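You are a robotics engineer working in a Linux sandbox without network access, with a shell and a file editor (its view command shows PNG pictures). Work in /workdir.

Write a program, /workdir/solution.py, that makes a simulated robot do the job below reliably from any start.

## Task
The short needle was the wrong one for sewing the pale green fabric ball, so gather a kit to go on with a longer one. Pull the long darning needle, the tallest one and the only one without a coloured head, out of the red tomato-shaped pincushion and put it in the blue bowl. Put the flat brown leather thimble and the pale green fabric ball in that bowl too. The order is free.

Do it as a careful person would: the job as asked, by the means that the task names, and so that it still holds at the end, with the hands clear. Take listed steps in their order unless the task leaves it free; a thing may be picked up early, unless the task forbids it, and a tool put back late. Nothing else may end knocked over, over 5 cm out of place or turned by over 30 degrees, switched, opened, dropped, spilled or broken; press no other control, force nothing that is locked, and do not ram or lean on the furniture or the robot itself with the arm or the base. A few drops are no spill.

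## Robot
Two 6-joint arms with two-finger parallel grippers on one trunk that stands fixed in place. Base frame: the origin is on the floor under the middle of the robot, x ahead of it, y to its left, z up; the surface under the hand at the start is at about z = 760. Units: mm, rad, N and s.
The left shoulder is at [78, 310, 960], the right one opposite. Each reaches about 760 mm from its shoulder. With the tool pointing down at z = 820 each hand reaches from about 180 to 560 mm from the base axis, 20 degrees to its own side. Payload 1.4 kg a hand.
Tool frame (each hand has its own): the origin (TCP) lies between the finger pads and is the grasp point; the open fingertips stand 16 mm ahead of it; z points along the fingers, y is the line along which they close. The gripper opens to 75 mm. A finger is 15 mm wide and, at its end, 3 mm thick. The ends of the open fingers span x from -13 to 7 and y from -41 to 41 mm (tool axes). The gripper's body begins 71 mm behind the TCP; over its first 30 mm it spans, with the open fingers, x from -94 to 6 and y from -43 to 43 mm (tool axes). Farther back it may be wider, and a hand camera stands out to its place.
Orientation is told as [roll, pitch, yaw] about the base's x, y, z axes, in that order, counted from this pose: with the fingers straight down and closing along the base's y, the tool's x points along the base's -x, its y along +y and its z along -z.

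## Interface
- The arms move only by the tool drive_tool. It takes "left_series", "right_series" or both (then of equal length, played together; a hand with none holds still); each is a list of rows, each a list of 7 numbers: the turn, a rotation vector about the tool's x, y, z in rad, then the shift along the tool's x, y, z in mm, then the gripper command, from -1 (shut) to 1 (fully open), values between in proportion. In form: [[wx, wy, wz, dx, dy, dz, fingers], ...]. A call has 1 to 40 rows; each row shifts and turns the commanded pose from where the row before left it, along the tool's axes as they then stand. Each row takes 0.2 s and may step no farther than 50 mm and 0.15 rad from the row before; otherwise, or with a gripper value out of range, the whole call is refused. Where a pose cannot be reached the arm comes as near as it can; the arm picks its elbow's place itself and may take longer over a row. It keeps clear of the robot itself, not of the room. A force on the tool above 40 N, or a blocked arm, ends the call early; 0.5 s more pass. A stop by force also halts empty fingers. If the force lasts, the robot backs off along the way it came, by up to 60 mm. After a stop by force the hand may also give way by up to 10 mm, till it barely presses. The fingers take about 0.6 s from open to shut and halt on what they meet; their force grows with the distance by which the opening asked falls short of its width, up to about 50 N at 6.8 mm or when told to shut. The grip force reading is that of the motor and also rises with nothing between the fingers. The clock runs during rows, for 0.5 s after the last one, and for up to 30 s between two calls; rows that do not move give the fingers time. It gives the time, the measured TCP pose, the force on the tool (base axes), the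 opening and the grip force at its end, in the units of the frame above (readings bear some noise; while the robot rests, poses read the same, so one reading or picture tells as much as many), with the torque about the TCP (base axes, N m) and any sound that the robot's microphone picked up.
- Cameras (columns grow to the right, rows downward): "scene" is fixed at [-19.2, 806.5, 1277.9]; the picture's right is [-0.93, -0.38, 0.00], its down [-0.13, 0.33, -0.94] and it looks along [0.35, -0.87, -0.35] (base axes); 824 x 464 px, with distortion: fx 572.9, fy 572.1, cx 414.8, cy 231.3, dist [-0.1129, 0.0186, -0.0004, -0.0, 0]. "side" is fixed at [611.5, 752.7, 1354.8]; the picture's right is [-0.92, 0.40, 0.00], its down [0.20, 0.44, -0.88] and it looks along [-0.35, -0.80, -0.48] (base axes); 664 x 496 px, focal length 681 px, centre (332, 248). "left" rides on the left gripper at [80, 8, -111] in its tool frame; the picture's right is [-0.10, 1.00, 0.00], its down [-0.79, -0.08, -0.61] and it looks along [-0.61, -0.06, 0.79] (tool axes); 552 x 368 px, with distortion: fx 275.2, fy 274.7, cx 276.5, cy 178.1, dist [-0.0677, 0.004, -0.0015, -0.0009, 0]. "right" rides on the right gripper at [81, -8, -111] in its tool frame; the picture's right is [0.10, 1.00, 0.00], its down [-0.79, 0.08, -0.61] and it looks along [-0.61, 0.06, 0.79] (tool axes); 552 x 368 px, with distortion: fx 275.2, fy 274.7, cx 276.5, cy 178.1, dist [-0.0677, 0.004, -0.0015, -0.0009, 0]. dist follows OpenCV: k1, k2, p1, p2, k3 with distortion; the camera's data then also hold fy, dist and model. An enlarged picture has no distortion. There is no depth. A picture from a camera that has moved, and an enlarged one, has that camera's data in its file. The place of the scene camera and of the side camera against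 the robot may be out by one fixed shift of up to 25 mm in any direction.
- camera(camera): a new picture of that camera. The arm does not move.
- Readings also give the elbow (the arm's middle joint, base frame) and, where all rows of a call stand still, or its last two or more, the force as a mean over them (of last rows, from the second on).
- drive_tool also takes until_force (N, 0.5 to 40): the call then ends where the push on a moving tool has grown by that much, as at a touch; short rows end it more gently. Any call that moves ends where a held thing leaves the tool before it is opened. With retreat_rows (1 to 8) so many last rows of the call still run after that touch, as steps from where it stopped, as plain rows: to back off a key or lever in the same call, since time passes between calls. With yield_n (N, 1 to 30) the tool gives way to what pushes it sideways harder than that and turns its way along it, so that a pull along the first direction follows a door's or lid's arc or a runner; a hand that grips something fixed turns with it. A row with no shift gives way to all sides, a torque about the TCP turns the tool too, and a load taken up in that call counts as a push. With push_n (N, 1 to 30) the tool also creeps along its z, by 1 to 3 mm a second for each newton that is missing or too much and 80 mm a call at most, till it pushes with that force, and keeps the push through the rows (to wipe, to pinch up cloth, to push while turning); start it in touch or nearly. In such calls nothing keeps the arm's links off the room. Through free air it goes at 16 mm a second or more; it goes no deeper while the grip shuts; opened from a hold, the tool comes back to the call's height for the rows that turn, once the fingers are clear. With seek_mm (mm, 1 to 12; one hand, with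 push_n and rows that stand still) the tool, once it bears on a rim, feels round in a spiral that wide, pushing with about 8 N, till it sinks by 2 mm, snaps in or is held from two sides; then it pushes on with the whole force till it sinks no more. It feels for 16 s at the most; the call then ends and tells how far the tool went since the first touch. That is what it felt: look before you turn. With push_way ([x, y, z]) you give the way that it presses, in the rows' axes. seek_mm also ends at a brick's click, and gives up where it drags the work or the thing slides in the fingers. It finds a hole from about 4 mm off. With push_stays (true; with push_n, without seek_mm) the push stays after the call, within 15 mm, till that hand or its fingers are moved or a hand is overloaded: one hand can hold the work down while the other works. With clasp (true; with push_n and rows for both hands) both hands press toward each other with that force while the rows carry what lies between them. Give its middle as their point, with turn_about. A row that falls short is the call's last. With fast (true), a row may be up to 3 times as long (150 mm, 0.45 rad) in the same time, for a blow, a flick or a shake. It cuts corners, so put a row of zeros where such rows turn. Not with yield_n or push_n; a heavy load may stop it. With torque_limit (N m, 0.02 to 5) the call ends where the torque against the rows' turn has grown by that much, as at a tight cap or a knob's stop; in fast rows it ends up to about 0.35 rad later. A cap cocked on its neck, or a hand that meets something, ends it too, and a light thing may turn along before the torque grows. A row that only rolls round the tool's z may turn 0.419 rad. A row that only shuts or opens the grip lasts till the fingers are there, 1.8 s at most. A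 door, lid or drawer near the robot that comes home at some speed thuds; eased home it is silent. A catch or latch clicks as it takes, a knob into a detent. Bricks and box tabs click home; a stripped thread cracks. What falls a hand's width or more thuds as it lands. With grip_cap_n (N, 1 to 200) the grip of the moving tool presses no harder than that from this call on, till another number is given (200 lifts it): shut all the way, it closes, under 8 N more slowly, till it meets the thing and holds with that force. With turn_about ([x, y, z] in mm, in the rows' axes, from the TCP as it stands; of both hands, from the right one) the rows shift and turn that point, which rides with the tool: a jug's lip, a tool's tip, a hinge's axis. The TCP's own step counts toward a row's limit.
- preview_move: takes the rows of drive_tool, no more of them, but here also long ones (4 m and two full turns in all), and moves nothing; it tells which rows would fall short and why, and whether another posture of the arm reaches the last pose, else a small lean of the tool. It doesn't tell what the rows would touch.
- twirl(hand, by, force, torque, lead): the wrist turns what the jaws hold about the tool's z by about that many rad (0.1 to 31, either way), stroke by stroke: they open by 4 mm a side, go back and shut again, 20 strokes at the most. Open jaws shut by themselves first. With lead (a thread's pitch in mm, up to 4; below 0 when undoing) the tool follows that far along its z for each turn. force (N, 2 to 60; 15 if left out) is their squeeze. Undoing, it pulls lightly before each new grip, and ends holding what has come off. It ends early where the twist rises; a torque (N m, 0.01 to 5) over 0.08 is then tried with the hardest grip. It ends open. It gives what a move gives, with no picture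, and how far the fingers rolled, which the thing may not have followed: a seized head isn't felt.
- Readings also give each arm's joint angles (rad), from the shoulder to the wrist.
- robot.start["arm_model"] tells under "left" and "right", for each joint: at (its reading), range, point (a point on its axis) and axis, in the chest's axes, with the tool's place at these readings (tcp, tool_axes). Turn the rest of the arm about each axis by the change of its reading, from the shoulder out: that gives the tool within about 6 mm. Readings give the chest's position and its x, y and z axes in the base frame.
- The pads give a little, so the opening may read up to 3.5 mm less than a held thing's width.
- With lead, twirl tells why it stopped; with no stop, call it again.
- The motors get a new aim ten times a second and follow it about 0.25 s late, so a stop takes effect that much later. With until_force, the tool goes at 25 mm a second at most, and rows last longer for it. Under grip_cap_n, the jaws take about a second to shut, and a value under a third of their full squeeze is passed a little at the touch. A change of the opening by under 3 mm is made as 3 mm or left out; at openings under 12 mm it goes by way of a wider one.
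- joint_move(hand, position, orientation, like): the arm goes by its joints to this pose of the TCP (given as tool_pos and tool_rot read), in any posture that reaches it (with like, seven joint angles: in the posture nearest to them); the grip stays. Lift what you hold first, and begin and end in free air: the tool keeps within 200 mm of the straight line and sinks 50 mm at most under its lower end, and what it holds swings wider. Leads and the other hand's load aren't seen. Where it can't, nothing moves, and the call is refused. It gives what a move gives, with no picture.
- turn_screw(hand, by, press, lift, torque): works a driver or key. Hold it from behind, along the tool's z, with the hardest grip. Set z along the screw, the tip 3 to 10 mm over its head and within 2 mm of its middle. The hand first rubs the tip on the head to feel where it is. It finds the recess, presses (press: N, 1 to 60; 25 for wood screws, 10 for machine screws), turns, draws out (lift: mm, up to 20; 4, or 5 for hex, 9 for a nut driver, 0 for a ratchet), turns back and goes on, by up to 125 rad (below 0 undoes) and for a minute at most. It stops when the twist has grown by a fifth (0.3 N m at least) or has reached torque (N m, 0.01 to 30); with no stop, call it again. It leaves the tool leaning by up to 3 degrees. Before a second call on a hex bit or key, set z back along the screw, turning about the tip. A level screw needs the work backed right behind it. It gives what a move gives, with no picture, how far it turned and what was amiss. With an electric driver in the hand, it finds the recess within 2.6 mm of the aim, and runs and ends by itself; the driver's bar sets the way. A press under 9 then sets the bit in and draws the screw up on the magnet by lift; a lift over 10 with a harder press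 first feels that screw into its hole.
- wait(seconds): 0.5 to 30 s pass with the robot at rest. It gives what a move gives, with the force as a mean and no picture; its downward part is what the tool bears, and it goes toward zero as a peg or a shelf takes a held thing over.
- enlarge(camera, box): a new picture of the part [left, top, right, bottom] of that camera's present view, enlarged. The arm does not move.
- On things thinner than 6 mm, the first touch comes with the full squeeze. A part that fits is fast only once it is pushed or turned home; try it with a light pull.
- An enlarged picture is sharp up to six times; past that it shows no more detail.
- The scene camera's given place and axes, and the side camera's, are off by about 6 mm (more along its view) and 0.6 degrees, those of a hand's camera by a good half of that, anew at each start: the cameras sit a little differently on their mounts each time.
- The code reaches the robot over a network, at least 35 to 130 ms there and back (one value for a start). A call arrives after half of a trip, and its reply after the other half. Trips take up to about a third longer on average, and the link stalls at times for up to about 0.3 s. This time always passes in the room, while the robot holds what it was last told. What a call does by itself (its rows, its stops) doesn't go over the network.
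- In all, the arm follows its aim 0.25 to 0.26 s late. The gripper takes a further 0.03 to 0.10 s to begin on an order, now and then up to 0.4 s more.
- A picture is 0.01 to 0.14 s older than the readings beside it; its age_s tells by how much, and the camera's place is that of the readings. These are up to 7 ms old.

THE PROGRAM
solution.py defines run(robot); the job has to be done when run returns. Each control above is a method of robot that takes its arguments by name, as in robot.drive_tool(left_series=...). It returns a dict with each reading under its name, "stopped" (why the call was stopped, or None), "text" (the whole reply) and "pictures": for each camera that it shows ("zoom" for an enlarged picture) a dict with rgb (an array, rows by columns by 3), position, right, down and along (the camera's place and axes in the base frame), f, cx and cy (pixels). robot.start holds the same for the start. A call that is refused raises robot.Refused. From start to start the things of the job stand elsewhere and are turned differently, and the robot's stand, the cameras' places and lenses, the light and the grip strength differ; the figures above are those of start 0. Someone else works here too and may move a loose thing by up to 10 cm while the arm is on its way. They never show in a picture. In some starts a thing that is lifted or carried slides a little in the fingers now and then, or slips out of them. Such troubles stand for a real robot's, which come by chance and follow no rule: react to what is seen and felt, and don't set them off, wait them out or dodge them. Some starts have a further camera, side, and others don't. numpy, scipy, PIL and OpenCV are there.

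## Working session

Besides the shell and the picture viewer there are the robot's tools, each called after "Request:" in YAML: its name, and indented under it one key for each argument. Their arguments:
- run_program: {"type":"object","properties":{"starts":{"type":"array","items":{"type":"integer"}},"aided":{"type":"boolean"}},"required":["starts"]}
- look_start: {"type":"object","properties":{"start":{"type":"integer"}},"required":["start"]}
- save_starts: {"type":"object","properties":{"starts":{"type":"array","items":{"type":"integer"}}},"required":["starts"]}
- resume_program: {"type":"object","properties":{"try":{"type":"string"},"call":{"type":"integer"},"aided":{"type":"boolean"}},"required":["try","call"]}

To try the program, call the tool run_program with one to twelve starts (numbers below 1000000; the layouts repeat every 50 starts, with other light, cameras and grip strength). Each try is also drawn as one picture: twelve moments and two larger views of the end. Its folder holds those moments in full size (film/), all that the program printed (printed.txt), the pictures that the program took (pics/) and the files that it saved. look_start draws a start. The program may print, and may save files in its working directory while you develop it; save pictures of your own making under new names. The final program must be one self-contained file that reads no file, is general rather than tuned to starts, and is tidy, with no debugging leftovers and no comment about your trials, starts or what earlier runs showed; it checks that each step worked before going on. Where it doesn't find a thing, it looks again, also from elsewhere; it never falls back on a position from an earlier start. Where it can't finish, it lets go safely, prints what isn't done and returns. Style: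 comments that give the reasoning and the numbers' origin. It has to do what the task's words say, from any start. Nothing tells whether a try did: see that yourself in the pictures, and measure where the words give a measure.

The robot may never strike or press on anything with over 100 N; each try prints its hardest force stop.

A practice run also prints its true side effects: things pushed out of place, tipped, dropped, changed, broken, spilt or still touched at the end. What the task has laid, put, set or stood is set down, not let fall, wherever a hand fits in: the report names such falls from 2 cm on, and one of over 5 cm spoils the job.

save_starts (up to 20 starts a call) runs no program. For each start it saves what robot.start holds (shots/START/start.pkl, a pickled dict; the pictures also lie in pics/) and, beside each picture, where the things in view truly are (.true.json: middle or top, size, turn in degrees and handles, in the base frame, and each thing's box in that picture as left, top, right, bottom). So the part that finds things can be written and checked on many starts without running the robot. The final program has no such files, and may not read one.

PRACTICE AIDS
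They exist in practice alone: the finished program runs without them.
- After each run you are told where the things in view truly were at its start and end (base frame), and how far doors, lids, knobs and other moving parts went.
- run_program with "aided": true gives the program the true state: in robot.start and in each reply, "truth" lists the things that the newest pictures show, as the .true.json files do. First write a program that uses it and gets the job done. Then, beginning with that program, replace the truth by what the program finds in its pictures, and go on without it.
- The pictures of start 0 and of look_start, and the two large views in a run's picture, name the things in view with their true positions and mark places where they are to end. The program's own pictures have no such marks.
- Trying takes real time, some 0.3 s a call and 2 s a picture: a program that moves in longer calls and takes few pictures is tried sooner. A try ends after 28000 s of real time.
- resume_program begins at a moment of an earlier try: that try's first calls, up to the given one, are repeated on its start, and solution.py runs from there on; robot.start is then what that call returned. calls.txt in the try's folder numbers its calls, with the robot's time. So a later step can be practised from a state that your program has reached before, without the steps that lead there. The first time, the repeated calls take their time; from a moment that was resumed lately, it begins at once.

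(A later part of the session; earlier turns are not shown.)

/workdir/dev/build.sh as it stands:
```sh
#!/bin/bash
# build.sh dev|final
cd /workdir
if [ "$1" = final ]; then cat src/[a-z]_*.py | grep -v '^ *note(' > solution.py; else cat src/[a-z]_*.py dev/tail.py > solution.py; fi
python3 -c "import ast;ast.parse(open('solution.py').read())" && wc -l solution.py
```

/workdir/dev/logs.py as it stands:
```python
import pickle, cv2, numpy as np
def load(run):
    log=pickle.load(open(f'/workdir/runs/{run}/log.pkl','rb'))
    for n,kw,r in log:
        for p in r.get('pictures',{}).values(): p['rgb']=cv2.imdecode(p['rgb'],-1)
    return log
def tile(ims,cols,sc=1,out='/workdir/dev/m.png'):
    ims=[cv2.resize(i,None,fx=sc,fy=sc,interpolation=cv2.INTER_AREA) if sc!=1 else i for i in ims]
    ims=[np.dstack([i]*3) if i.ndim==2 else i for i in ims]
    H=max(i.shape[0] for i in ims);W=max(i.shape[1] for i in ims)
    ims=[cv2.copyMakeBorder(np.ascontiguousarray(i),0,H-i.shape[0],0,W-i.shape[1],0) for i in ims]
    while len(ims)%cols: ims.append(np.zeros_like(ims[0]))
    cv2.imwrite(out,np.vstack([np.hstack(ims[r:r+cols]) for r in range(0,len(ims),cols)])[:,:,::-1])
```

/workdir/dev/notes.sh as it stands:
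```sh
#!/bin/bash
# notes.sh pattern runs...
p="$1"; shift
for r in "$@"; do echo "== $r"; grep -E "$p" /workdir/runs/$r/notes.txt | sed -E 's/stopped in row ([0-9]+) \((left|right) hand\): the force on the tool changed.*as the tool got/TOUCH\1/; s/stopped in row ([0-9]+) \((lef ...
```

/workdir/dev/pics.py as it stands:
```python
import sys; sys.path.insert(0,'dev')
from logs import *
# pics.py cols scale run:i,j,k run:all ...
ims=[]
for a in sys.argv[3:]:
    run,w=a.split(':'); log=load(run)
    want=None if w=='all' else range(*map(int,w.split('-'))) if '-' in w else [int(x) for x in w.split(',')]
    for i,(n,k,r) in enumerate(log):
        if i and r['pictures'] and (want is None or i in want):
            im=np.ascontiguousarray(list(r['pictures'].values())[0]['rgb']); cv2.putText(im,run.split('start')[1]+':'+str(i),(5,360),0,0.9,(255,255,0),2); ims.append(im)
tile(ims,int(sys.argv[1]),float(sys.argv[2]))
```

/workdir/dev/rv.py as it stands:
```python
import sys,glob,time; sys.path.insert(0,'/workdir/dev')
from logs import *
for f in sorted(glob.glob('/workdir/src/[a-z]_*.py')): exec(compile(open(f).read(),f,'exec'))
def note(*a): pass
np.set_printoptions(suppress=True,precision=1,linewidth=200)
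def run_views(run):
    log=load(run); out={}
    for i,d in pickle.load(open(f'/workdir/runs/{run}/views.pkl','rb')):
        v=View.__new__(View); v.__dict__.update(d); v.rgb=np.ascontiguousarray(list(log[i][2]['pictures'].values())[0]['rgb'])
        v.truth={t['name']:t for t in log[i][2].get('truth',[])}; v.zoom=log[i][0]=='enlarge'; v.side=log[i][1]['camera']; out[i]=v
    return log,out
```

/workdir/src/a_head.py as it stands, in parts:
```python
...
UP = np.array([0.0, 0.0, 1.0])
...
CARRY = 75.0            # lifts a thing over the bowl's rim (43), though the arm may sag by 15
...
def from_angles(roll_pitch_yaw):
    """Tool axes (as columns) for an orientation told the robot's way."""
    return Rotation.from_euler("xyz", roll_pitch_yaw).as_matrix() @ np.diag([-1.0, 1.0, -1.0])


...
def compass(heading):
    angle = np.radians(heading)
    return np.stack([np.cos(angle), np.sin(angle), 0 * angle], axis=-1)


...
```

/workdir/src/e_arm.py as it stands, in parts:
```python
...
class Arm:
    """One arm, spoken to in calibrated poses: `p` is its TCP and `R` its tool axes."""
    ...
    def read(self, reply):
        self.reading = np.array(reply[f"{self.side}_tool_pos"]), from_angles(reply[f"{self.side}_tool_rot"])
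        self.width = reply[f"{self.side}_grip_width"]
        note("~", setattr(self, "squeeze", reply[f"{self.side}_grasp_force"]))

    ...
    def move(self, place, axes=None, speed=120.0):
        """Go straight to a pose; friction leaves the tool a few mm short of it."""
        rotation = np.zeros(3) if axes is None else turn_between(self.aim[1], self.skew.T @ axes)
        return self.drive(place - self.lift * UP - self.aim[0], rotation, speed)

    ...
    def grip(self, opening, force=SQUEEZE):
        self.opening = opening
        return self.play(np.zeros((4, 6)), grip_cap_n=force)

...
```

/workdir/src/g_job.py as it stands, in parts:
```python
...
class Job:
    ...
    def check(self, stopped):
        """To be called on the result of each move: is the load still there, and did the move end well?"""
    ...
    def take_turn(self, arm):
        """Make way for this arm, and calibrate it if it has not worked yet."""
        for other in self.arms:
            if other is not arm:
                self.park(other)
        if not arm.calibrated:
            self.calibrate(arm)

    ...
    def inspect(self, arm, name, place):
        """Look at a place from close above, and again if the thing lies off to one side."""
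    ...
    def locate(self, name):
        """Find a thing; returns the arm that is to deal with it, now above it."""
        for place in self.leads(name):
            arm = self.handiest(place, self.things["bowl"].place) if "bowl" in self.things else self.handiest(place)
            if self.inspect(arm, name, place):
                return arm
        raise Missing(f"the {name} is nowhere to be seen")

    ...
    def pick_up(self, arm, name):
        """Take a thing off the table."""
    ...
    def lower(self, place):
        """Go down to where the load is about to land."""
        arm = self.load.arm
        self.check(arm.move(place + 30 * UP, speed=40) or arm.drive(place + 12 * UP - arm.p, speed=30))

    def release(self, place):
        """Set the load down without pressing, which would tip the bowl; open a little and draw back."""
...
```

View /workdir/dev/m.png

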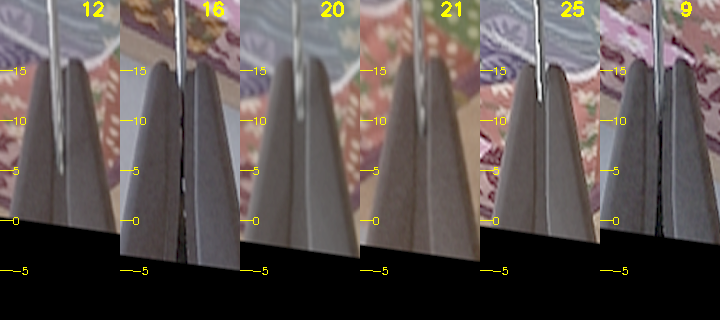

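```bash
cd /workdir && cat > dev/ntruth.py <<'EOF'
import sys,pickle,numpy as np
log=pickle.load(open(f'/workdir/runs/{sys.argv[1]}/log.pkl','rb'))
for i in range(int(sys.argv[2]),min(len(log),int(sys.argv[3])+1)):
    n,k,r=log[i]; t=[t for t in r.get('truth',[]) if 'darning' in t['name']]
    print(i,n,r.get('left_tool_pos'),r.get('left_grip_width'),r.get('left_grasp_force'),t and (t[0]['centre'],t[0]['yaw'],t[0].get('foot_top_z')))
EOF
python3 dev/ntruth.py 021_start25 28 51; python3 dev/ntruth.py 021_start12 40 60;  python3 dev/pics.py 3 1.0 021_start25:40,44,49 021_start12:44,48,52
```

```text
28 drive_tool [531.6, 169.6, 843.7] 18.2 0.2 ([533.0, 169.0, 811.0], -124.0, [783.0, 840.0])
29 drive_tool [531.8, 169.6, 843.6] 1.0 0.3 ([533.0, 169.0, 811.0], -124.0, [783.0, 840.0])
30 drive_tool [542.1, 190.5, 902.6] 0.0 49.3 ([543.0, 188.0, 869.0], -119.0, [840.0, 899.0])
31 wait [542.1, 190.5, 902.7] 0.0 49.8 ([544.0, 189.0, 870.0], -116.0, [841.0, 899.0])
32 enlarge None None None ([544.0, 189.0, 870.0], -116.0, [841.0, 899.0])
33 drive_tool [413.5, 81.3, 905.6] 0.0 49.8 ([398.0, 75.0, 891.0], -146.0, [879.0, 902.0])
34 drive_tool [415.2, 80.0, 871.5] 0.0 49.2 ([399.0, 74.0, 857.0], -146.0, [847.0, 868.0])
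35 wait [415.0, 79.9, 871.5] 0.0 49.5 ([399.0, 74.0, 858.0], -146.0, [848.0, 868.0])
36 camera None None None ([399.0, 74.0, 858.0], -146.0, [848.0, 868.0])
37 drive_tool [411.4, 81.2, 836.3] 0.0 49.3 ([395.0, 75.0, 823.0], -146.0, [814.0, 833.0])
38 drive_tool [409.8, 80.4, 812.4] 0.0 47.5 ([394.0, 75.0, 800.0], -146.0, [792.0, 809.0])
39 wait [409.7, 80.4, 812.3] 0.0 49.5 ([394.0, 75.0, 801.0], -146.0, [793.0, 809.0])
40 camera None None None ([394.0, 75.0, 801.0], -146.0, [794.0, 809.0])
41 drive_tool [409.2, 80.1, 801.4] 0.0 48.9 ([393.0, 74.0, 793.0], -146.0, [789.0, 797.0])
42 drive_tool [408.8, 80.2, 801.1] 14.0 0.2 ([394.0, 73.0, 767.0], -168.0, [767.0, 768.0])
43 wait [408.7, 80.2, 801.1] 14.0 0.0 ([394.0, 73.0, 767.0], -168.0, [767.0, 768.0])
44 enlarge None None None ([394.0, 73.0, 767.0], -168.0, [767.0, 768.0])
45 drive_tool [407.9, 82.5, 867.5] 14.0 0.1 ([394.0, 73.0, 767.0], -168.0, [767.0, 768.0])
46 drive_tool [406.8, 83.8, 875.2] 14.0 0.0 ([394.0, 73.0, 767.0], -168.0, [767.0, 768.0])
47 drive_tool [379.4, 78.1, 894.6] 74.5 0.1 ([394.0, 73.0, 767.0], -168.0, [767.0, 768.0])
48 wait [379.4, 78.1, 894.7] 74.5 0.1 ([394.0, 73.0, 767.0], -168.0, [767.0, 768.0])
49 camera None None None ([394.0, 73.0, 767.0], -168.0, [767.0, 768.0])
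50 wait [379.3, 78.0, 894.7] 74.5 0.1 ([394.0, 73.0, 767.0], -168.0, [767.0, 768.0])
51 enlarge None None None ([394.0, 73.0, 767.0], -168.0, [767.0, 768.0])
40 camera None None None ([536.0, 0.0, 793.0], -103.0, [777.0, 809.0])
41 drive_tool [538.9, 11.3, 808.9] 0.0 41.3 ([536.0, 0.0, 785.0], -103.0, [769.0, 801.0])
42 drive_tool [538.9, 11.3, 809.0] 14.0 0.1 ([532.0, 0.0, 767.0], -114.0, [767.0, 768.0])
43 wait [538.9, 11.3, 808.9] 14.0 0.1 ([532.0, 0.0, 767.0], -114.0, [767.0, 768.0])
44 enlarge None None None ([532.0, 0.0, 767.0], -114.0, [767.0, 768.0])
45 drive_tool [538.6, 10.9, 808.7] 0.0 28.7 ([532.0, 0.0, 767.0], -114.0, [767.0, 768.0])
46 drive_tool [538.7, 11.0, 808.6] 14.0 0.0 ([532.0, 0.0, 767.0], -114.0, [767.0, 768.0])
47 wait [538.6, 11.0, 808.6] 14.0 0.1 ([532.0, 0.0, 767.0], -114.0, [767.0, 768.0])
48 enlarge None None None ([532.0, 0.0, 767.0], -114.0, [767.0, 768.0])
49 drive_tool [538.6, 11.0, 808.4] 0.0 29.4 ([532.0, 0.0, 767.0], -114.0, [767.0, 768.0])
50 drive_tool [538.6, 11.1, 808.2] 14.0 0.0 ([532.0, 0.0, 767.0], -114.0, [767.0, 768.0])
51 wait [538.6, 11.1, 808.1] 14.0 0.0 ([532.0, 0.0, 767.0], -114.0, [767.0, 768.0])
52 enlarge None None None ([532.0, 0.0, 767.0], -114.0, [767.0, 768.0])
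53 drive_tool [538.4, 10.9, 807.9] 0.0 29.2 ([532.0, 0.0, 767.0], -114.0, [767.0, 768.0])
54 drive_tool [538.4, 10.9, 807.9] 14.0 0.1 ([532.0, 0.0, 767.0], -114.0, [767.0, 768.0])
55 drive_tool [536.9, 12.7, 871.3] 14.0 0.1 ([532.0, 0.0, 767.0], -114.0, [767.0, 768.0])
56 drive_tool [501.1, 11.2, 892.5] 75.0 0.0 ([532.0, 0.0, 767.0], -114.0, [767.0, 768.0])
57 wait [501.0, 11.1, 892.4] 75.0 0.1 ([532.0, 0.0, 767.0], -114.0, [767.0, 768.0])
58 camera None None None ([532.0, 0.0, 767.0], -114.0, [767.0, 768.0])
59 wait [500.9, 11.1, 892.4] 75.0 0.0 ([532.0, 0.0, 767.0], -114.0, [767.0, 768.0])
60 enlarge None None None ([532.0, 0.0, 767.0], -114.0, [767.0, 768.0])
```

View /workdir/dev/m.png

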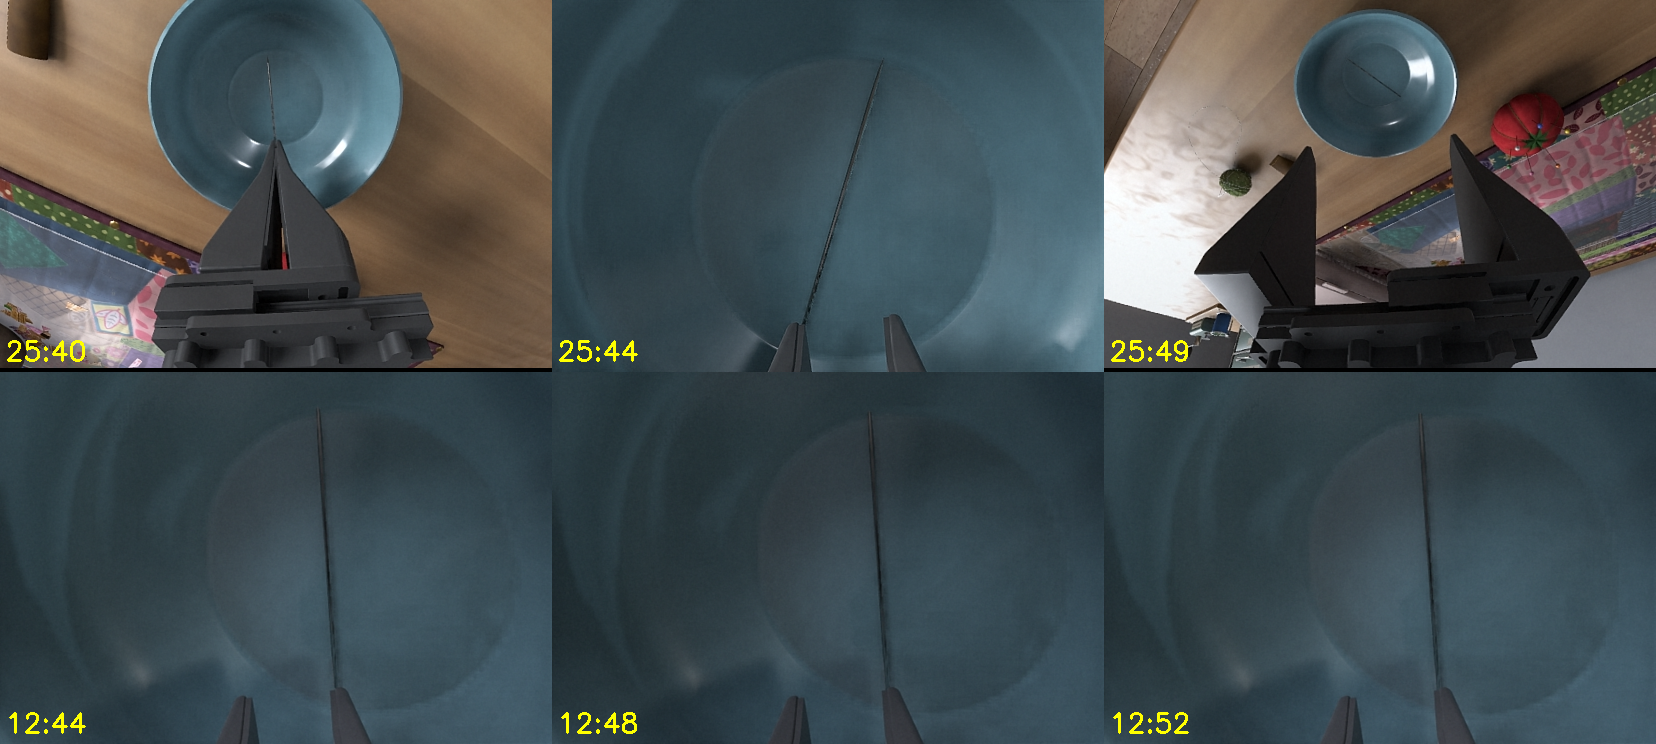

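```bash
cd /workdir && cat > solution.py <<'EOF'
import numpy as np
def run(robot):
    def go(g, n=4, **k):
        r = robot.drive_tool(left_series=[[0]*6+[2*g/75-1]]*n, **k); return r['left_grip_width'], r['left_grasp_force']
    for cap in (200, 20, 8):
        for ask in (0.0, 0.01, 0.1, 0.3, 0.5, 0.8):
            out = []
            for _ in range(2):
                go(18, grip_cap_n=200); a = go(ask, grip_cap_n=cap); b = go(ask); out.append((a, b))
            print(cap, ask, out)
    go(18)
EOF
```

```text
(no output)
```

Request:
resume_program:
  try: "021_start25"
  call: 28

```text
start 25: the program ran to its end; ended at 233 s after 109 calls; force stops 0; side effects: none; picture: runs/022_start25/film.png
truly, at the start (base frame, mm): scrap bowl middle [393.0, 75.0, 782.0], turned 71.0 degrees; leather thimble middle [416.0, -75.0, 766.0], turned -173.0 degrees; fabric ball middle [380.0, -130.0, 775.0], turned -90.0 degrees; finished fabric bead middle [605.0, 451.0, 777.0], turned -90.0 degrees; finished fabric bead middle [605.0, 479.0, 777.0], turned -90.0 degrees; pincushion middle [520.0, 150.0, 782.0], turned 90.0 degrees; pot of finished beads middle [630.0, 465.0, 790.0], turned 10.0 degrees; finished fabric bead middle [630.0, 465.0, 777.0], turned -90.0 degrees; finished fabric bead middle [630.0, 436.0, 777.0], turned -90.0 degrees; finished fabric bead middle [630.0, 493.0, 777.0], turned -90.0 degrees
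truly, at the end (base frame, mm): scrap bowl middle [393.0, 75.0, 782.0], turned 71.0 degrees; leather thimble middle [416.0, -75.0, 766.0], turned -173.0 degrees; fabric ball middle [380.0, -130.0, 775.0], turned -90.0 degrees; pincushion middle [522.0, 153.0, 782.0], turned 91.0 degrees; frosted craft mat middle [735.0, 100.0, 765.0], turned -90.0 degrees; stray fabric scrap middle [684.0, -9.0, 766.0], its own corners [[678.0, 5.0, 766.0], [677.0, -17.0, 766.0], [689.0, -18.0, 766.0], [690.0, -7.0, 766.0]], 100% lying open; stray fabric scrap middle [760.0, 76.0, 766.0], its own corners [[749.0, 81.0, 766.0], [746.0, 75.0, 766.0], [778.0, 70.0, 766.0], [767.0, 79.0, 766.0]], 100% lying open; thread spool middle [807.0, 119.0, 791.0], turned 134.0 degrees; finished fabric bead middle [630.0, 436.0, 777.0], turned -90.0 degrees; finished fabric bead middle [605.0, 451.0, 777.0], turned -90.0 degrees; stray fabric scrap middle [783.0, 9.0, 766.0], its own corners [[777.0, 10.0, 766.0], [782.0, 4.0, 766.0], [789.0, 7.0, 767.0], [785.0, 17.0, 766.0]], 100% lying open; finished fabric bead middle [655.0, 450.0, 777.0], turned -90.0 degrees; stray fabric scrap middle [798.0, 30.0, 766.0], its own corners [[789.0, 35.0, 766.0], [789.0, 35.0, 766.0], [806.0, 19.0, 766.0], [799.0, 38.0, 766.0]], 100% lying open; pot of finished beads middle [630.0, 465.0, 790.0], turned 10.0 degrees; stray fabric scrap middle [790.0, 12.0, 766.0], its own corners [[785.0, 16.0, 766.0], [787.0, 6.0, 766.0], [795.0, 8.0, 766.0], [792.0, 18.0, 766.0]], 100% lying open; finished fabric bead middle [630.0, 465.0, 777.0], turned -90.0 degrees
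truly, parts that move: bail of the pot of finished beads turns from 0 (shut) to 165 (open) degrees: -0 at the start, -0 to -0 on the way, -0 at the end
200 0.0 [((0.0, 48.6), (0.0, 47.6)), ((0.0, 51.7), (0.0, 51.5))]
200 0.01 [((0.0, 51.7), (0.0, 51.5)), ((0.0, 51.1), (0.0, 51.2))]
200 0.1 [((0.0, 51.4), (0.0, 51.6)), ((0.0, 49.3), (0.0, 49.8))]
200 0.3 [((0.0, 51.1), (0.0, 51.7)), ((0.0, 52.0), (0.0, 51.2))]
200 0.5 [((0.0, 51.3), (0.0, 51.6)), ((0.0, 50.0), (0.0, 49.1))]
200 0.8 [((0.0, 51.2), (0.0, 51.6)), ((0.0, 51.7), (0.0, 52.0))]
20 0.0 [((0.7, 1.6), (0.7, 1.5)), ((0.0, 51.3), (0.0, 51.3))]
20 0.01 [((0.7, 3.5), (0.7, 3.5)), ((0.3, 7.8), (0.3, 7.9))]
20 0.1 [((0.0, 51.3), (0.0, 51.5)), ((0.7, 3.1), (0.7, 3.5))]
20 0.3 [((0.3, 5.0), (0.3, 5.0)), ((0.3, 11.5), (0.3, 10.5))]
20 0.5 [((0.0, 51.8), (0.0, 51.8)), ((0.0, 49.4), (0.0, 49.9))]
20 0.8 [((0.7, 2.8), (0.7, 2.9)), ((0.3, 8.3), (0.3, 8.0))]
8 0.0 [((0.0, 14.1), (0.0, 14.5)), ((0.0, 20.3), (0.0, 20.8))]
8 0.01 [((0.0, 20.5), (0.0, 20.6)), ((0.0, 20.7), (0.0, 21.1))]
8 0.1 [((0.0, 20.6), (0.0, 21.0)), ((0.0, 20.8), (0.0, 20.8))]
8 0.3 [((0.0, 20.3), (0.0, 21.0)), ((0.0, 20.5), (0.0, 20.0))]
8 0.5 [((0.0, 20.7), (0.0, 20.7)), ((0.0, 20.6), (0.0, 20.7))]
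8 0.8 [((0.0, 21.0), (0.0, 20.6)), ((0.0, 20.6), (0.0, 21.0))]
```

```bash
cd /workdir && cat > dev/pivot.py <<'EOF'
from rv import *
import re
for run in sorted(sum((glob.glob('runs/'+g) for g in sys.argv[1:]),[])):
    N=open(run+'/notes.txt').read()
    m=re.search(r'\[(\d+)\] pulled',N); d=re.search(r'\[(\d+)\] down needle',N)
    if not m or not d: continue
    log=pickle.load(open(run+'/log.pkl','rb')); out=[]
    for i in range(int(m.group(1))-3,int(d.group(1))+2):
        n,k,r=log[i]; t=[t for t in r.get('truth',[]) if 'darning' in t['name']]
        if n!='drive_tool' or not t: continue
        R=from_angles(r['left_tool_rot']); lo,hi=t[0]['foot_top_z']; s=min((hi-lo)/60,1)
        u=compass(t[0]['yaw'])*np.sqrt(1-s*s)-s*UP; u=u@R
        out.append('%3.0f'%np.degrees(np.arctan2(u[0],u[2])))
    r=log[int(d.group(1))][2]; t0=[t for t in r['truth'] if 'darning' in t['name']]
    print(run[5:].ljust(12),' '.join(out),'| F',r['left_grasp_force'],t0 and (t0[0]['centre'][2],t0[0]['foot_top_z']))
EOF
python3 dev/pivot.py '011*' '012*' '018*' '021*'
```

```text
011_start12   61  60  56  56  56  57  57  81 | F 42.5 (782.0, [767.0, 797.0])
011_start2    56  52  44  43  41  42  64  67 | F 45.0 (774.0, [767.0, 780.0])
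011_start4    58  61  59  60  58  58  60  85 | F 50.4 (781.0, [767.0, 795.0])
011_start5    62  62  63  62  63  63  64  79 | F 48.5 (785.0, [776.0, 794.0])Traceback (most recent call last):
  File "/workdir/dev/pivot.py", line 15, in <module>
    print(run[5:].ljust(12),' '.join(out),'| F',r['left_grasp_force'],t0 and (t0[0]['centre'][2],t0[0]['foot_top_z']))
                                                ~^^^^^^^^^^^^^^^^^^^^
KeyError: 'left_grasp_force'
```

```bash
cd /workdir && sed -i "s/r\['left_grasp_force'\]/r.get('left_grasp_force')/" dev/pivot.py && python3 dev/pivot.py '011*' '012*' '018*' '021*'
```

```text
011_start12   61  60  56  56  56  57  57  81 | F 42.5 (782.0, [767.0, 797.0])
011_start2    56  52  44  43  41  42  64  67 | F 45.0 (774.0, [767.0, 780.0])
011_start4    58  61  59  60  58  58  60  85 | F 50.4 (781.0, [767.0, 795.0])
011_start5    62  62  63  62  63  63  64  79 | F 48.5 (785.0, [776.0, 794.0])
011_start7    59  59  60  59  60  79 | F None (783.0, [771.0, 794.0])
011_start8    60  60  57  57  56  57  58  77 | F 54.9 (778.0, [767.0, 790.0])
012_start10   54  56  55  54  55  55  55  65 | F 48.2 (766.0, [760.0, 772.0])
012_start11   52  53  53  53  57  85 | F None (770.0, [762.0, 778.0])
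012_start13   60  60  61  60  61  61  60  70 | F 46.6 (769.0, [764.0, 775.0])
012_start9    61  63  60  60  60  60  60  62 | F 52.5 (770.0, [760.0, 779.0])
018_start14   58  60  56  56  56  56  56  75 | F 50.0 (783.0, [771.0, 795.0])
018_start15   58  60  55  56  55  55  56  80 | F 47.5 (784.0, [772.0, 797.0])
018_start17   57  57  56  56  57  56  55  73 | F 44.8 (780.0, [769.0, 792.0])
018_start18   58  58  58  58  57  57  58  78 | F 53.9 (784.0, [773.0, 796.0])
018_start19   59  59  62  62  62  62  62  78 | F 47.7 (785.0, [775.0, 795.0])
018_start20   60  62  58  59  58  59  59  73 | F 45.3 (787.0, [776.0, 798.0])
018_start21   57  57  58  59  58  58  59  76 | F 46.7 (779.0, [768.0, 790.0])
018_start22   61  61  59  60  59  60  61  90 | F 52.7 (782.0, [767.0, 796.0])
018_start23   58  56  57  57  57  57  58  74 | F 52.6 (779.0, [768.0, 789.0])
018_start24   56  58  56  57  58  58  59  85 | F 43.9 (781.0, [767.0, 796.0])
018_start25   60  60  60  60  60  60  60  80 | F 49.6 (786.0, [775.0, 797.0])
021_start12   63  63  57  56  57  56  56  89 | F 41.3 (785.0, [769.0, 801.0])
021_start16   56  56  59  59  59  59  62  87 | F 6.5 (781.0, [767.0, 794.0])
021_start20   60  60  63  65  68  67  68  77 | F 26.3 (787.0, [781.0, 794.0])
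021_start21   58  61  61  60  59  58  57  76 | F 34.5 (780.0, [768.0, 792.0])
021_start25   60  52  59  61  63  65  74  82 | F 48.9 (793.0, [789.0, 797.0])
021_start9    63  60  60  61  60  61  61  82 | F 5.2 (784.0, [773.0, 796.0])
```

```bash
cd /workdir && python3 dev/calls.py 021_start25 41 42; cat > solution.py <<'EOF'
import numpy as np
def run(robot):
    def go(row, g, n=4, **k):
        r = robot.drive_tool(left_series=[[*[x / n for x in row], 2*g/75-1]]*n, **k); t = [t for t in r.get('truth', []) if 'darning' in t['name']]
        print(r['left_tool_pos'], r['left_grip_width'], r['left_grasp_force'], r['stopped'], t and (t[0]['centre'], t[0]['foot_top_z'])); return r
    robot.camera(camera='left')
    go([0,0,0,-2,1,10], 0); go([0]*6, 14); go([0,0,0,10,-5,-70], 14); robot.camera(camera='left')
EOF
```

```text
41 l 63.4 4 sum [-0.6  1.1 11.1] pos [409.2, 80.1, 801.4] F [0.2, 1.0, 1.8] w 0.0 48.9 
42 l 65.1 4 sum [0. 0. 0.] pos [408.8, 80.2, 801.1] F [-1.1, -0.5, 0.7] w 14.0 0.2 
```

Request:
resume_program:
  try: "021_start25"
  call: 41
  aided: true

```text
start 25: the program ran to its end; ended at 68 s after 5 calls; force stops 0; side effects: none; picture: runs/023_start25/film.png
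truly, at the start (base frame, mm): scrap bowl middle [393.0, 75.0, 782.0], turned 71.0 degrees; leather thimble middle [416.0, -75.0, 766.0], turned -173.0 degrees; fabric ball middle [380.0, -130.0, 775.0], turned -90.0 degrees; finished fabric bead middle [605.0, 451.0, 777.0], turned -90.0 degrees; finished fabric bead middle [605.0, 479.0, 777.0], turned -90.0 degrees; pincushion middle [520.0, 150.0, 782.0], turned 90.0 degrees; pot of finished beads middle [630.0, 465.0, 790.0], turned 10.0 degrees; finished fabric bead middle [630.0, 465.0, 777.0], turned -90.0 degrees; finished fabric bead middle [630.0, 436.0, 777.0], turned -90.0 degrees; finished fabric bead middle [630.0, 493.0, 777.0], turned -90.0 degrees
truly, at the end (base frame, mm): long darning needle middle [394.0, 71.0, 767.0], turned -136.0 degrees; scrap bowl middle [395.0, 75.0, 782.0], turned 72.0 degrees; leather thimble middle [416.0, -75.0, 766.0], turned -173.0 degrees; fabric ball middle [380.0, -130.0, 775.0], turned -90.0 degrees; pincushion middle [519.0, 156.0, 782.0], turned 98.0 degrees; stray fabric scrap middle [684.0, -9.0, 766.0], its own corners [[678.0, 5.0, 766.0], [677.0, -17.0, 766.0], [689.0, -18.0, 766.0], [690.0, -7.0, 766.0]], 100% lying open; frosted craft mat middle [735.0, 100.0, 765.0], turned -90.0 degrees; stray fabric scrap middle [760.0, 76.0, 766.0], its own corners [[749.0, 81.0, 766.0], [746.0, 75.0, 766.0], [778.0, 70.0, 766.0], [767.0, 79.0, 766.0]], 100% lying open; fabric scrap middle [730.0, -76.0, 766.0], its own corners [[727.0, -71.0, 766.0], [725.0, -81.0, 766.0], [732.0, -84.0, 766.0], [735.0, -70.0, 767.0]], 100% lying open; fabric scrap middle [752.0, -37.0, 766.0], its own corners [[749.0, -30.0, 766.0], [748.0, -42.0, 766.0], [758.0, -40.0,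 766.0], [758.0, -40.0, 766.0]], 100% lying open; fabric scrap middle [735.0, -81.0, 766.0], its own corners [[733.0, -77.0, 767.0], [731.0, -85.0, 766.0], [737.0, -86.0, 766.0], [739.0, -77.0, 766.0]], 100% lying open; fabric scrap middle [748.0, -58.0, 766.0], its own corners [[743.0, -57.0, 766.0], [743.0, -63.0, 766.0], [753.0, -62.0, 766.0], [752.0, -52.0, 766.0]], 100% lying open; fabric scrap middle [745.0, -74.0, 766.0], its own corners [[736.0, -69.0, 767.0], [734.0, -78.0, 766.0], [753.0, -79.0, 766.0], [759.0, -70.0, 766.0]], 100% lying open; fabric scrap middle [749.0, -66.0, 766.0], its own corners [[740.0, -61.0, 766.0], [737.0, -71.0, 766.0], [760.0, -72.0, 766.0], [760.0, -61.0, 766.0]], 100% lying open; fabric scrap middle [762.0, -52.0, 766.0], its own corners [[759.0, -39.0, 766.0], [758.0, -62.0, 766.0], [762.0, -62.0, 766.0], [770.0, -44.0, 767.0]], 100% lying open; fabric scrap middle [749.0, -81.0, 766.0], its own corners [[744.0, -78.0, 766.0], [744.0, -85.0, 766.0], [754.0, -85.0, 766.0], [755.0, -77.0, 766.0]], 100% lying open
[408.8, 79.5, 794.1] 0.0 48.9 None ([392.0, 73.0, 786.0], [782.0, 790.0])
[407.7, 79.3, 793.0] 14.0 0.0 None ([393.0, 72.0, 768.0], [767.0, 770.0])
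[405.6, 81.6, 848.6] 14.0 0.0 None ([394.0, 71.0, 767.0], [767.0, 768.0])
```

```bash
cd /workdir && dev/build.sh dev && cat >> solution.py <<'EOF'

def _run(robot):
    job = Job(robot); arm = job.arms[1]; job.take_turn(arm)
    for name, force in [("thimble", 20), ("ball", 20), ("thimble", 200)] * 2:
        Arm.grip.__defaults__ = (force,)
        out = []
        for k in range(3):
            try:
                job.inspect(arm, name, job.things[name].place) or job.locate(name)
                job.pick_up(arm, name); p = arm.p - CARRY * UP; w = arm.width
                for d in ((0, 0, -30), (0, 30, 0), (0, -30, 30), (0, 0, -30)):
                    job.check(arm.move(arm.p + d, speed=30))
                job.lower(p); job.release(p); out.append(f"ok {w}")
            except Trouble as t:
                out.append(f"[{len(robot.log)}] {t}")
        print(name, force, out)
EOF
```

```text
1333 solution.py
```

Request:
run_program:
  starts: [21,16]
  aided: true

```text
start 21: the program ran to its end; ended at 714 s after 463 calls; force stops 0; side effects: thimble was dropped, not set down; leather thimble was let fall 10 cm into its place; picture: runs/024_start21/film.png
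truly, at the start (base frame, mm): long darning needle middle [533.0, 119.0, 811.0], turned -124.0 degrees; scrap bowl middle [359.0, -30.0, 782.0], turned 22.0 degrees; leather thimble middle [450.0, -314.0, 766.0], turned 60.0 degrees; fabric ball middle [380.0, -180.0, 775.0], turned -90.0 degrees; finished fabric bead middle [605.0, 429.0, 777.0], turned -90.0 degrees; pot of finished beads middle [630.0, 415.0, 790.0], turned 10.0 degrees; finished fabric bead middle [630.0, 415.0, 777.0], turned -90.0 degrees; finished fabric bead middle [630.0, 443.0, 777.0], turned -90.0 degrees; finished fabric bead middle [630.0, 386.0, 777.0], turned -90.0 degrees; sewing box lid middle [691.0, -331.0, 813.0], turned to -0.0 degrees (shut 0.0, open 93.0); finished fabric bead middle [655.0, 429.0, 777.0], turned -90.0 degrees; finished fabric bead middle [655.0, 400.0, 777.0], turned -90.0 degrees; bail of the pot of finished beads middle [680.0, 424.0, 822.0], turned to -0.0 degrees (shut 0.0, open 165.0); pincushion middle [520.0, 100.0, 782.0], turned 90.0 degrees; sewing box middle [692.0, -331.0, 785.0], turned -91.0 degrees; stray fabric scrap middle [684.0, -59.0, 766.0], its own corners [[678.0, -45.0, 766.0], [677.0, -67.0, 766.0], [689.0, -68.0, 766.0], [690.0, -57.0, 766.0]], 100% lying open
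truly, at the end (base frame, mm): scrap bowl middle [359.0, -30.0, 782.0], turned 22.0 degrees; leather thimble middle [532.0, -320.0, 764.0], turned 91.0 degrees; fabric ball middle [362.0, -220.0, 775.0], turned -95.0 degrees; sewing box lid middle [713.0, -330.0, 813.0], turned to -0.0 degrees (shut 0.0, open 93.0); sewing box middle [713.0, -331.0, 785.0], turned -90.0 degrees; third drawer of the notions chest middle [731.0, -510.0, 833.0], slid to 0.0 (shut 0.0, open 140.0); second drawer of the notions chest middle [731.0, -510.0, 889.0], slid to 0.0 (shut 0.0, open 140.0); bottom drawer of the notions chest middle [731.0, -510.0, 777.0], slid to 0.0 (shut 0.0, open 140.0); notions chest middle [735.0, -510.0, 874.0], turned -90.0 degrees; top drawer of the notions chest middle [731.0, -510.0, 945.0], slid to 0.0 (shut 0.0, open 140.0); fabric scrap middle [745.0, -124.0, 766.0], its own corners [[736.0, -119.0, 767.0], [734.0, -128.0, 766.0], [753.0, -129.0, 766.0], [759.0, -120.0, 766.0]], 100% lying open; fabric scrap middle [749.0, -116.0, 766.0], its own corners [[740.0, -111.0, 766.0], [737.0, -121.0, 766.0], [760.0, -122.0, 766.0], [760.0, -111.0, 766.0]], 100% lying open; stray fabric scrap middle [684.0, -59.0, 766.0], its own corners [[678.0, -45.0, 766.0], [677.0, -67.0, 766.0], [689.0, -68.0, 766.0], [690.0, -57.0, 766.0]], 100% lying open; bail of the small aluminium pot middle [825.0, -206.0, 828.0], turned to -0.0 degrees (shut 0.0, open 165.0); flat box for recipe sheets middle [748.0, -496.0, 994.0], turned -90.0 degrees; lid of the recipe box middle [746.0, -496.0, 1001.0], turned to -0.0 degrees (shut 0.0, open 110.0)
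truly, parts that move: sewing box lid turns from 0 (shut) to 93 (open) degrees: -0 at the start, -0 to -0 on the way, -0 at the end; bail of the pot of finished beads turns from 0 (shut) to 165 (open) degrees: -0 at the start, -0 to -0 on the way, -0 at the end; second drawer of the notions chest slides from 0 (shut) to 140 (open) mm: 0 at the start, 0 to 0 on the way, 0 at the end; top drawer of the notions chest slides from 0 (shut) to 140 (open) mm: 0 at the start, 0 to 0 on the way, 0 at the end; third drawer of the notions chest slides from 0 (shut) to 140 (open) mm: 0 at the start, 0 to 0 on the way, 0 at the end; bottom drawer of the notions chest slides from 0 (shut) to 140 (open) mm: 0 at the start, 0 to 0 on the way, 0 at the end; lid of the recipe box turns from 0 (shut) to 110 (open) degrees: -0 at the start, -0 to -0 on the way, -0 at the end; bail of the small aluminium pot turns from 0 (shut) to 165 (open) degrees: -0 at the start, -0 to -0 on the way, -0 at the end
thimble 20 ['[27] the thimble is not in the fingers', '[44] the thimble is not in the fingers', 'ok 19.2']
ball 20 ['ok 23.3', 'ok 22.9', 'ok 23.7']
thimble 200 ['[166] the thimble is not in the fingers', '[182] the thimble is not in the fingers', '[205] the thimble is not in the fingers']
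thimble 20 ['[237] the thimble is not in the fingers', '[263] the thimble is not in the fingers', '[280] the thimble is not in the fingers']
ball 20 ['ok 22.9', 'ok 23.7', 'ok 22.2']
thimble 200 ['[420] the fingers did not get down beside the thimble', '[441] the thimble is not in the fingers', '[464] the thimble is not in the fingers']

start 16: the program ran to its end; ended at 639 s after 418 calls; force stops 0; side effects: leather thimble was let fall 3 cm into its place; picture: runs/024_start16/film.png
truly, at the start (base frame, mm): long darning needle middle [533.0, 169.0, 811.0], turned -124.0 degrees; scrap bowl middle [443.0, 0.0, 782.0], turned 88.0 degrees; leather thimble middle [369.0, -204.0, 766.0], turned 172.0 degrees; fabric ball middle [380.0, -130.0, 775.0], turned -90.0 degrees; pot of finished beads middle [630.0, 465.0, 790.0], turned 10.0 degrees; finished fabric bead middle [630.0, 465.0, 777.0], turned -90.0 degrees; finished fabric bead middle [630.0, 493.0, 777.0], turned -90.0 degrees; finished fabric bead middle [655.0, 451.0, 777.0], turned -90.0 degrees; finished fabric bead middle [655.0, 479.0, 777.0], turned -90.0 degrees; bail of the pot of finished beads middle [680.0, 474.0, 822.0], turned to -0.0 degrees (shut 0.0, open 165.0); pincushion middle [520.0, 150.0, 782.0], turned 90.0 degrees
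truly, at the end (base frame, mm): long darning needle middle [533.0, 169.0, 811.0], turned -124.0 degrees; scrap bowl middle [443.0, 0.0, 782.0], turned 88.0 degrees; leather thimble middle [328.0, -161.0, 764.0], turned -178.0 degrees; fabric ball middle [355.0, -134.0, 775.0], turned -103.0 degrees; pincushion middle [520.0, 150.0, 782.0], turned 90.0 degrees; sewing box lid middle [692.0, -281.0, 813.0], turned to -0.0 degrees (shut 0.0, open 93.0); sewing box middle [692.0, -281.0, 785.0], turned -91.0 degrees; stray fabric scrap middle [684.0, -9.0, 766.0], its own corners [[678.0, 5.0, 766.0], [677.0, -17.0, 766.0], [689.0, -18.0, 766.0], [690.0, -7.0, 766.0]], 100% lying open; pot of finished beads middle [630.0, 465.0, 790.0], turned 10.0 degrees; finished fabric bead middle [630.0, 465.0, 777.0], turned -90.0 degrees; fabric scrap middle [730.0, -76.0, 766.0], its own corners [[727.0, -71.0, 766.0], [725.0, -81.0, 766.0], [732.0, -84.0, 766.0], [735.0, -70.0, 767.0]], 100% lying open; finished fabric bead middle [630.0, 493.0, 777.0], turned -90.0 degrees; fabric scrap middle [745.0, -74.0, 766.0], its own corners [[736.0, -69.0, 767.0], [734.0, -78.0, 766.0], [753.0, -79.0, 766.0], [759.0, -70.0, 766.0]], 100% lying open; finished fabric bead middle [655.0, 451.0, 777.0], turned -90.0 degrees; fabric scrap middle [749.0, -66.0, 766.0], its own corners [[740.0, -61.0, 766.0], [737.0, -71.0, 766.0], [760.0, -72.0, 766.0], [760.0, -60.0, 766.0]], 100% lying open; finished fabric bead middle [655.0, 479.0, 777.0], turned -90.0 degrees
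truly, parts that move: bail of the pot of finished beads turns from 0 (shut) to 165 (open) degrees: -0 at the start, -0 to -0 on the way, -0 at the end; sewing box lid turns from 0 (shut) to 93 (open) degrees: -0 at the start, -0 to -0 on the way, -0 at the end
thimble 20 ['ok 18.7', 'ok 18.5', 'ok 18.7']
ball 20 ['ok 24.7', 'ok 24.5', 'ok 24.0']
thimble 200 ['ok 16.3', 'ok 16.2', 'ok 16.3']
thimble 20 ['ok 18.5', 'ok 18.5', '[317] the thimble is not in the fingers']
ball 20 ['ok 23.6', 'ok 23.8', 'ok 23.6']
thimble 200 ['[403] the thimble is no longer where it was', '[411] the thimble is no longer where it was', '[419] the thimble is no longer where it was']
```

```bash
cd /workdir && cat > dev/ttruth.py <<'EOF'
import sys,pickle,numpy as np
log=pickle.load(open(f'/workdir/runs/{sys.argv[1]}/log.pkl','rb'))
for i in range(int(sys.argv[2]),min(len(log),int(sys.argv[3])+1)):
    n,k,r=log[i]; t=[t for t in r.get('truth',[]) if 'leather' in t['name']]
    if n=='drive_tool': print(i,len(k.get('right_series',[])),r.get('right_tool_pos'),r.get('right_grip_width'),r.get('right_grasp_force'),t and (t[0]['centre'],t[0]['yaw'],t[0].get('tilt'),t[0].get('foot_top_z')),(r['stopped'] or '')[:40])
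EOF
python3 dev/ttruth.py 024_start21 14 62; python3 dev/ttruth.py 024_start16 15 28; dev/notes.sh 'touch|grip|!!' 024_start21 | head -50
```

```text
14 16 [459.7, -332.5, 882.1] 75.1 0.0 ([450.0, -314.0, 766.0], 60.0, 0, [760.0, 773.0]) 
15 3 [462.0, -333.3, 862.0] 75.1 0.2 ([450.0, -314.0, 766.0], 60.0, 0, [760.0, 773.0]) 
18 6 [458.8, -335.7, 821.8] 45.9 0.1 ([450.0, -314.0, 766.0], 60.0, 0, [760.0, 773.0]) 
19 5 [458.9, -334.7, 799.9] 45.9 0.1 ([450.0, -314.0, 766.0], 60.0, 0, [760.0, 773.0]) 
20 3 [457.8, -335.0, 792.6] 45.9 0.1 ([450.0, -314.0, 766.0], 60.0, 0, [760.0, 773.0]) 
21 3 [457.9, -335.3, 784.5] 45.9 0.1 ([450.0, -314.0, 766.0], 60.0, 0, [760.0, 773.0]) 
22 3 [458.0, -335.3, 783.7] 45.9 0.1 ([450.0, -314.0, 766.0], 60.0, 0, [760.0, 773.0]) 
23 3 [458.2, -335.5, 783.1] 45.9 0.1 ([450.0, -314.0, 766.0], 61.0, 0, [760.0, 773.0]) 
24 3 [458.2, -334.6, 784.5] 45.9 0.0 ([450.0, -314.0, 766.0], 61.0, 0, [760.0, 773.0]) 
25 4 [459.4, -334.3, 784.4] 8.5 31.3 ([462.0, -318.0, 772.0], 63.0, 83, [758.0, 786.0]) stopped in row 4 (right hand): the held 
26 9 [456.6, -334.3, 850.1] 8.1 30.6 ([459.0, -318.0, 837.0], 63.0, 82, [823.0, 851.0]) 
27 2 [454.6, -334.4, 873.7] 8.1 31.0 ([457.0, -318.0, 861.0], 63.0, 82, [847.0, 875.0]) 
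28 16 [433.8, -332.9, 894.4] 74.7 0.0 ([470.0, -325.0, 766.0], 64.0, 0, [760.0, 773.0]) 
31 18 [480.9, -343.2, 883.7] 74.7 0.0 ([470.0, -325.0, 766.0], 64.0, 0, [760.0, 773.0]) 
32 3 [483.6, -343.8, 863.2] 74.7 0.1 ([470.0, -325.0, 766.0], 64.0, 0, [760.0, 773.0]) 
35 6 [480.0, -348.6, 823.6] 47.0 0.1 ([470.0, -325.0, 766.0], 64.0, 0, [760.0, 773.0]) 
36 5 [478.7, -347.8, 802.9] 47.0 0.0 ([470.0, -325.0, 766.0], 64.0, 0, [760.0, 773.0]) 
37 3 [478.7, -348.7, 795.4] 47.0 0.0 ([470.0, -325.0, 766.0], 64.0, 0, [760.0, 773.0]) 
38 3 [479.2, -348.3, 787.2] 47.0 0.1 ([470.0, -325.0, 766.0], 64.0, 0, [760.0, 773.0]) 
39 3 [479.1, -347.9, 783.3] 47.0 0.0 ([471.0, -325.0, 766.0], 66.0, 0, [760.0, 773.0]) 
40 3 [479.2, -348.2, 782.7] 46.6 0.1 ([471.0, -325.0, 766.0], 66.0, 0, [760.0, 773.0]) 
41 3 [479.1, -347.8, 784.0] 47.0 0.1 ([471.0, -325.0, 766.0], 66.0, 0, [760.0, 773.0]) 
42 4 [480.1, -348.5, 783.2] 19.2 17.5 ([482.0, -326.0, 767.0], 76.0, 4, [760.0, 774.0]) 
43 9 [478.1, -347.9, 848.9] 0.0 39.8 ([476.0, -324.0, 764.0], 73.0, 169, [754.0, 774.0]) stopped in row 9 (right hand): the held 
44 3 [476.2, -347.0, 874.7] 0.0 39.2 ([476.0, -324.0, 764.0], 73.0, 169, [754.0, 774.0]) 
45 18 [456.9, -345.3, 893.7] 75.1 0.1 ([476.0, -324.0, 764.0], 73.0, 169, [754.0, 774.0]) 
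48 19 [487.8, -344.9, 885.4] 75.1 0.0 ([476.0, -324.0, 764.0], 73.0, 169, [754.0, 774.0]) 
49 3 [490.1, -344.8, 865.5] 75.1 0.0 ([476.0, -324.0, 764.0], 73.0, 169, [754.0, 774.0]) 
52 6 [489.5, -345.3, 823.7] 47.7 0.1 ([476.0, -324.0, 764.0], 73.0, 169, [754.0, 774.0]) 
53 5 [486.3, -347.0, 804.2] 44.8 0.0 ([476.0, -324.0, 764.0], 73.0, 169, [754.0, 774.0]) 
54 2 [487.4, -345.6, 802.2] 44.8 0.1 ([476.0, -324.0, 764.0], 73.0, 169, [754.0, 774.0]) 
55 3 [487.2, -345.1, 793.8] 44.8 0.0 ([476.0, -324.0, 764.0], 73.0, 169, [754.0, 774.0]) 
56 3 [486.6, -345.0, 785.6] 44.8 0.0 ([478.0, -325.0, 764.0], 76.0, 172, [754.0, 774.0]) 
57 3 [487.3, -345.8, 783.0] 44.8 0.2 ([478.0, -325.0, 764.0], 76.0, 169, [754.0, 774.0]) 
58 3 [487.5, -345.9, 782.1] 44.8 0.1 ([478.0, -325.0, 764.0], 76.0, 169, [754.0, 774.0]) 
59 3 [486.9, -345.6, 783.8] 44.8 0.1 ([478.0, -325.0, 764.0], 76.0, 169, [754.0, 774.0]) 
60 4 [485.6, -344.3, 783.4] 19.2 16.5 ([487.0, -326.0, 764.0], 75.0, 172, [755.0, 774.0]) 
61 10 [483.2, -344.2, 850.5] 19.2 16.4 ([484.0, -326.0, 831.0], 75.0, 171, [821.0, 841.0]) 
62 8 [485.3, -344.9, 827.3] 19.2 16.7 ([486.0, -326.0, 808.0], 75.0, 172, [799.0, 818.0]) 
15 3 [366.6, -204.4, 851.7] 75.0 0.2 ([369.0, -204.0, 766.0], 172.0, 0, [760.0, 773.0]) 
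18 6 [367.1, -201.7, 813.6] 46.1 0.1 ([369.0, -204.0, 766.0], 172.0, 0, [760.0, 773.0]) 
19 5 [365.6, -202.2, 790.3] 46.1 0.1 ([369.0, -204.0, 766.0], 172.0, 0, [760.0, 773.0]) 
20 3 [365.2, -202.5, 781.5] 46.1 0.0 ([369.0, -204.0, 766.0], 172.0, 0, [760.0, 773.0]) 
21 3 [365.9, -202.4, 775.8] 46.1 0.0 ([369.0, -204.0, 766.0], 172.0, 0, [760.0, 773.0]) 
22 3 [365.9, -202.5, 775.3] 46.1 0.1 ([369.0, -204.0, 766.0], 172.0, 0, [760.0, 773.0]) 
23 3 [366.0, -202.5, 774.9] 46.1 0.0 ([369.0, -204.0, 766.0], 172.0, 0, [760.0, 773.0]) 
24 4 [366.0, -202.4, 775.6] 46.1 0.1 ([369.0, -204.0, 766.0], 172.0, 0, [760.0, 773.0]) 
25 4 [366.7, -202.5, 775.8] 18.9 16.6 ([369.0, -203.0, 766.0], 173.0, 2, [760.0, 773.0]) 
26 9 [362.8, -203.9, 845.1] 18.7 16.1 ([364.0, -205.0, 835.0], 173.0, 2, [828.0, 842.0]) 
27 7 [366.0, -203.3, 818.5] 18.7 16.9 ([368.0, -203.0, 809.0], 173.0, 2, [803.0, 816.0]) 
28 7 [364.6, -173.4, 819.9] 18.7 16.6 ([367.0, -174.0, 810.0], 173.0, 2, [803.0, 817.0]) 
== 024_start21
[24] touch thimble [0.8 0.2 2.5]
[25] !! stopped in row 4 (right hand): the held thing left the tool; the commanded  ()
[25] grip thimble 8.50 31.30 [ 2.   0.5 -0.1]
[41] touch thimble [ 1.   0.4 -0.5]
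[42] grip thimble 19.20 17.50 [ 2.  -0.3 -0.8]
[43] !! stopped in row 9 (right hand): the held thing left the tool; the commanded  ()
[59] touch thimble [ 0.1 -0.4 -0.2]
[60] grip thimble 19.20 16.50 [-1.2  0.9 -0.4]
[85] touch ball [0.1 0.1 2.9]
[86] grip ball 23.30 18.60 [ 0.2 -0.8 -0.8]
[111] touch ball [ 0.8  0.6 -0.2]
[112] grip ball 23.70 15.60 [ 1.5  0.5 -0.4]
[137] touch ball [-0.5 -0.3  0.2]
[138] grip ball 23.70 17.70 [ 0.  -0.2 -1. ]
[163] touch thimble [ 1.6 -0.4 -2.7]
[164] grip thimble 8.50 51.40 [ 1.3 -0.3  0.2]
[179] touch thimble [-0.3 -0.4 -0.1]
[180] grip thimble 8.10 51.20 [-0.4 -0.2  0. ]
[202] touch thimble [ 2.1 -0.3  2. ]
[203] grip thimble 0.00 36.20 [10.7 -0.4  5.7]
[220] touch thimble [-0.3  0.7 17.7]
[234] touch thimble [-0.2  0.2 -1.8]
[235] grip thimble 0.00 29.70 [-0.9 -0.2 -1.9]
[260] touch thimble [-1.8 -1.2 -5.3]
[261] grip thimble 0.00 27.40 [ 3.  -0.8 -1. ]
[277] touch thimble [-2.7  1.   2.2]
[278] grip thimble 0.00 5.00 [-0.4  0.9 -1.8]
[295] touch ball [ -0.3  -0.2 -12.7]
[307] touch ball [1.  0.9 0.6]
[308] grip ball 23.70 15.40 [ 0.3  0.8 -0.7]
[333] touch ball [ 0.3  0.6 -0.3]
[334] grip ball 24.40 17.20 [ 0.2  0.8 -0.3]
[359] touch ball [ 1.2 -1.3 -0.2]
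[360] grip ball 22.20 16.40 [ 1.  -1.7 -0.9]
[391] touch thimble [ 0.3 -0.4 16.1]
[408] touch thimble [ -7.8   0.4 -16.5]
[419] touch thimble [-3.8  0.1 10.5]
[438] touch thimble [-4.   1.3 -3.3]
[439] grip thimble 0.00 39.10 [-2.8  1.5  0.5]
[461] touch thimble [-7.3 -0.7 -5.3]
[462] grip thimble 0.00 39.20 [-0.7 -1.5  0.4]
```

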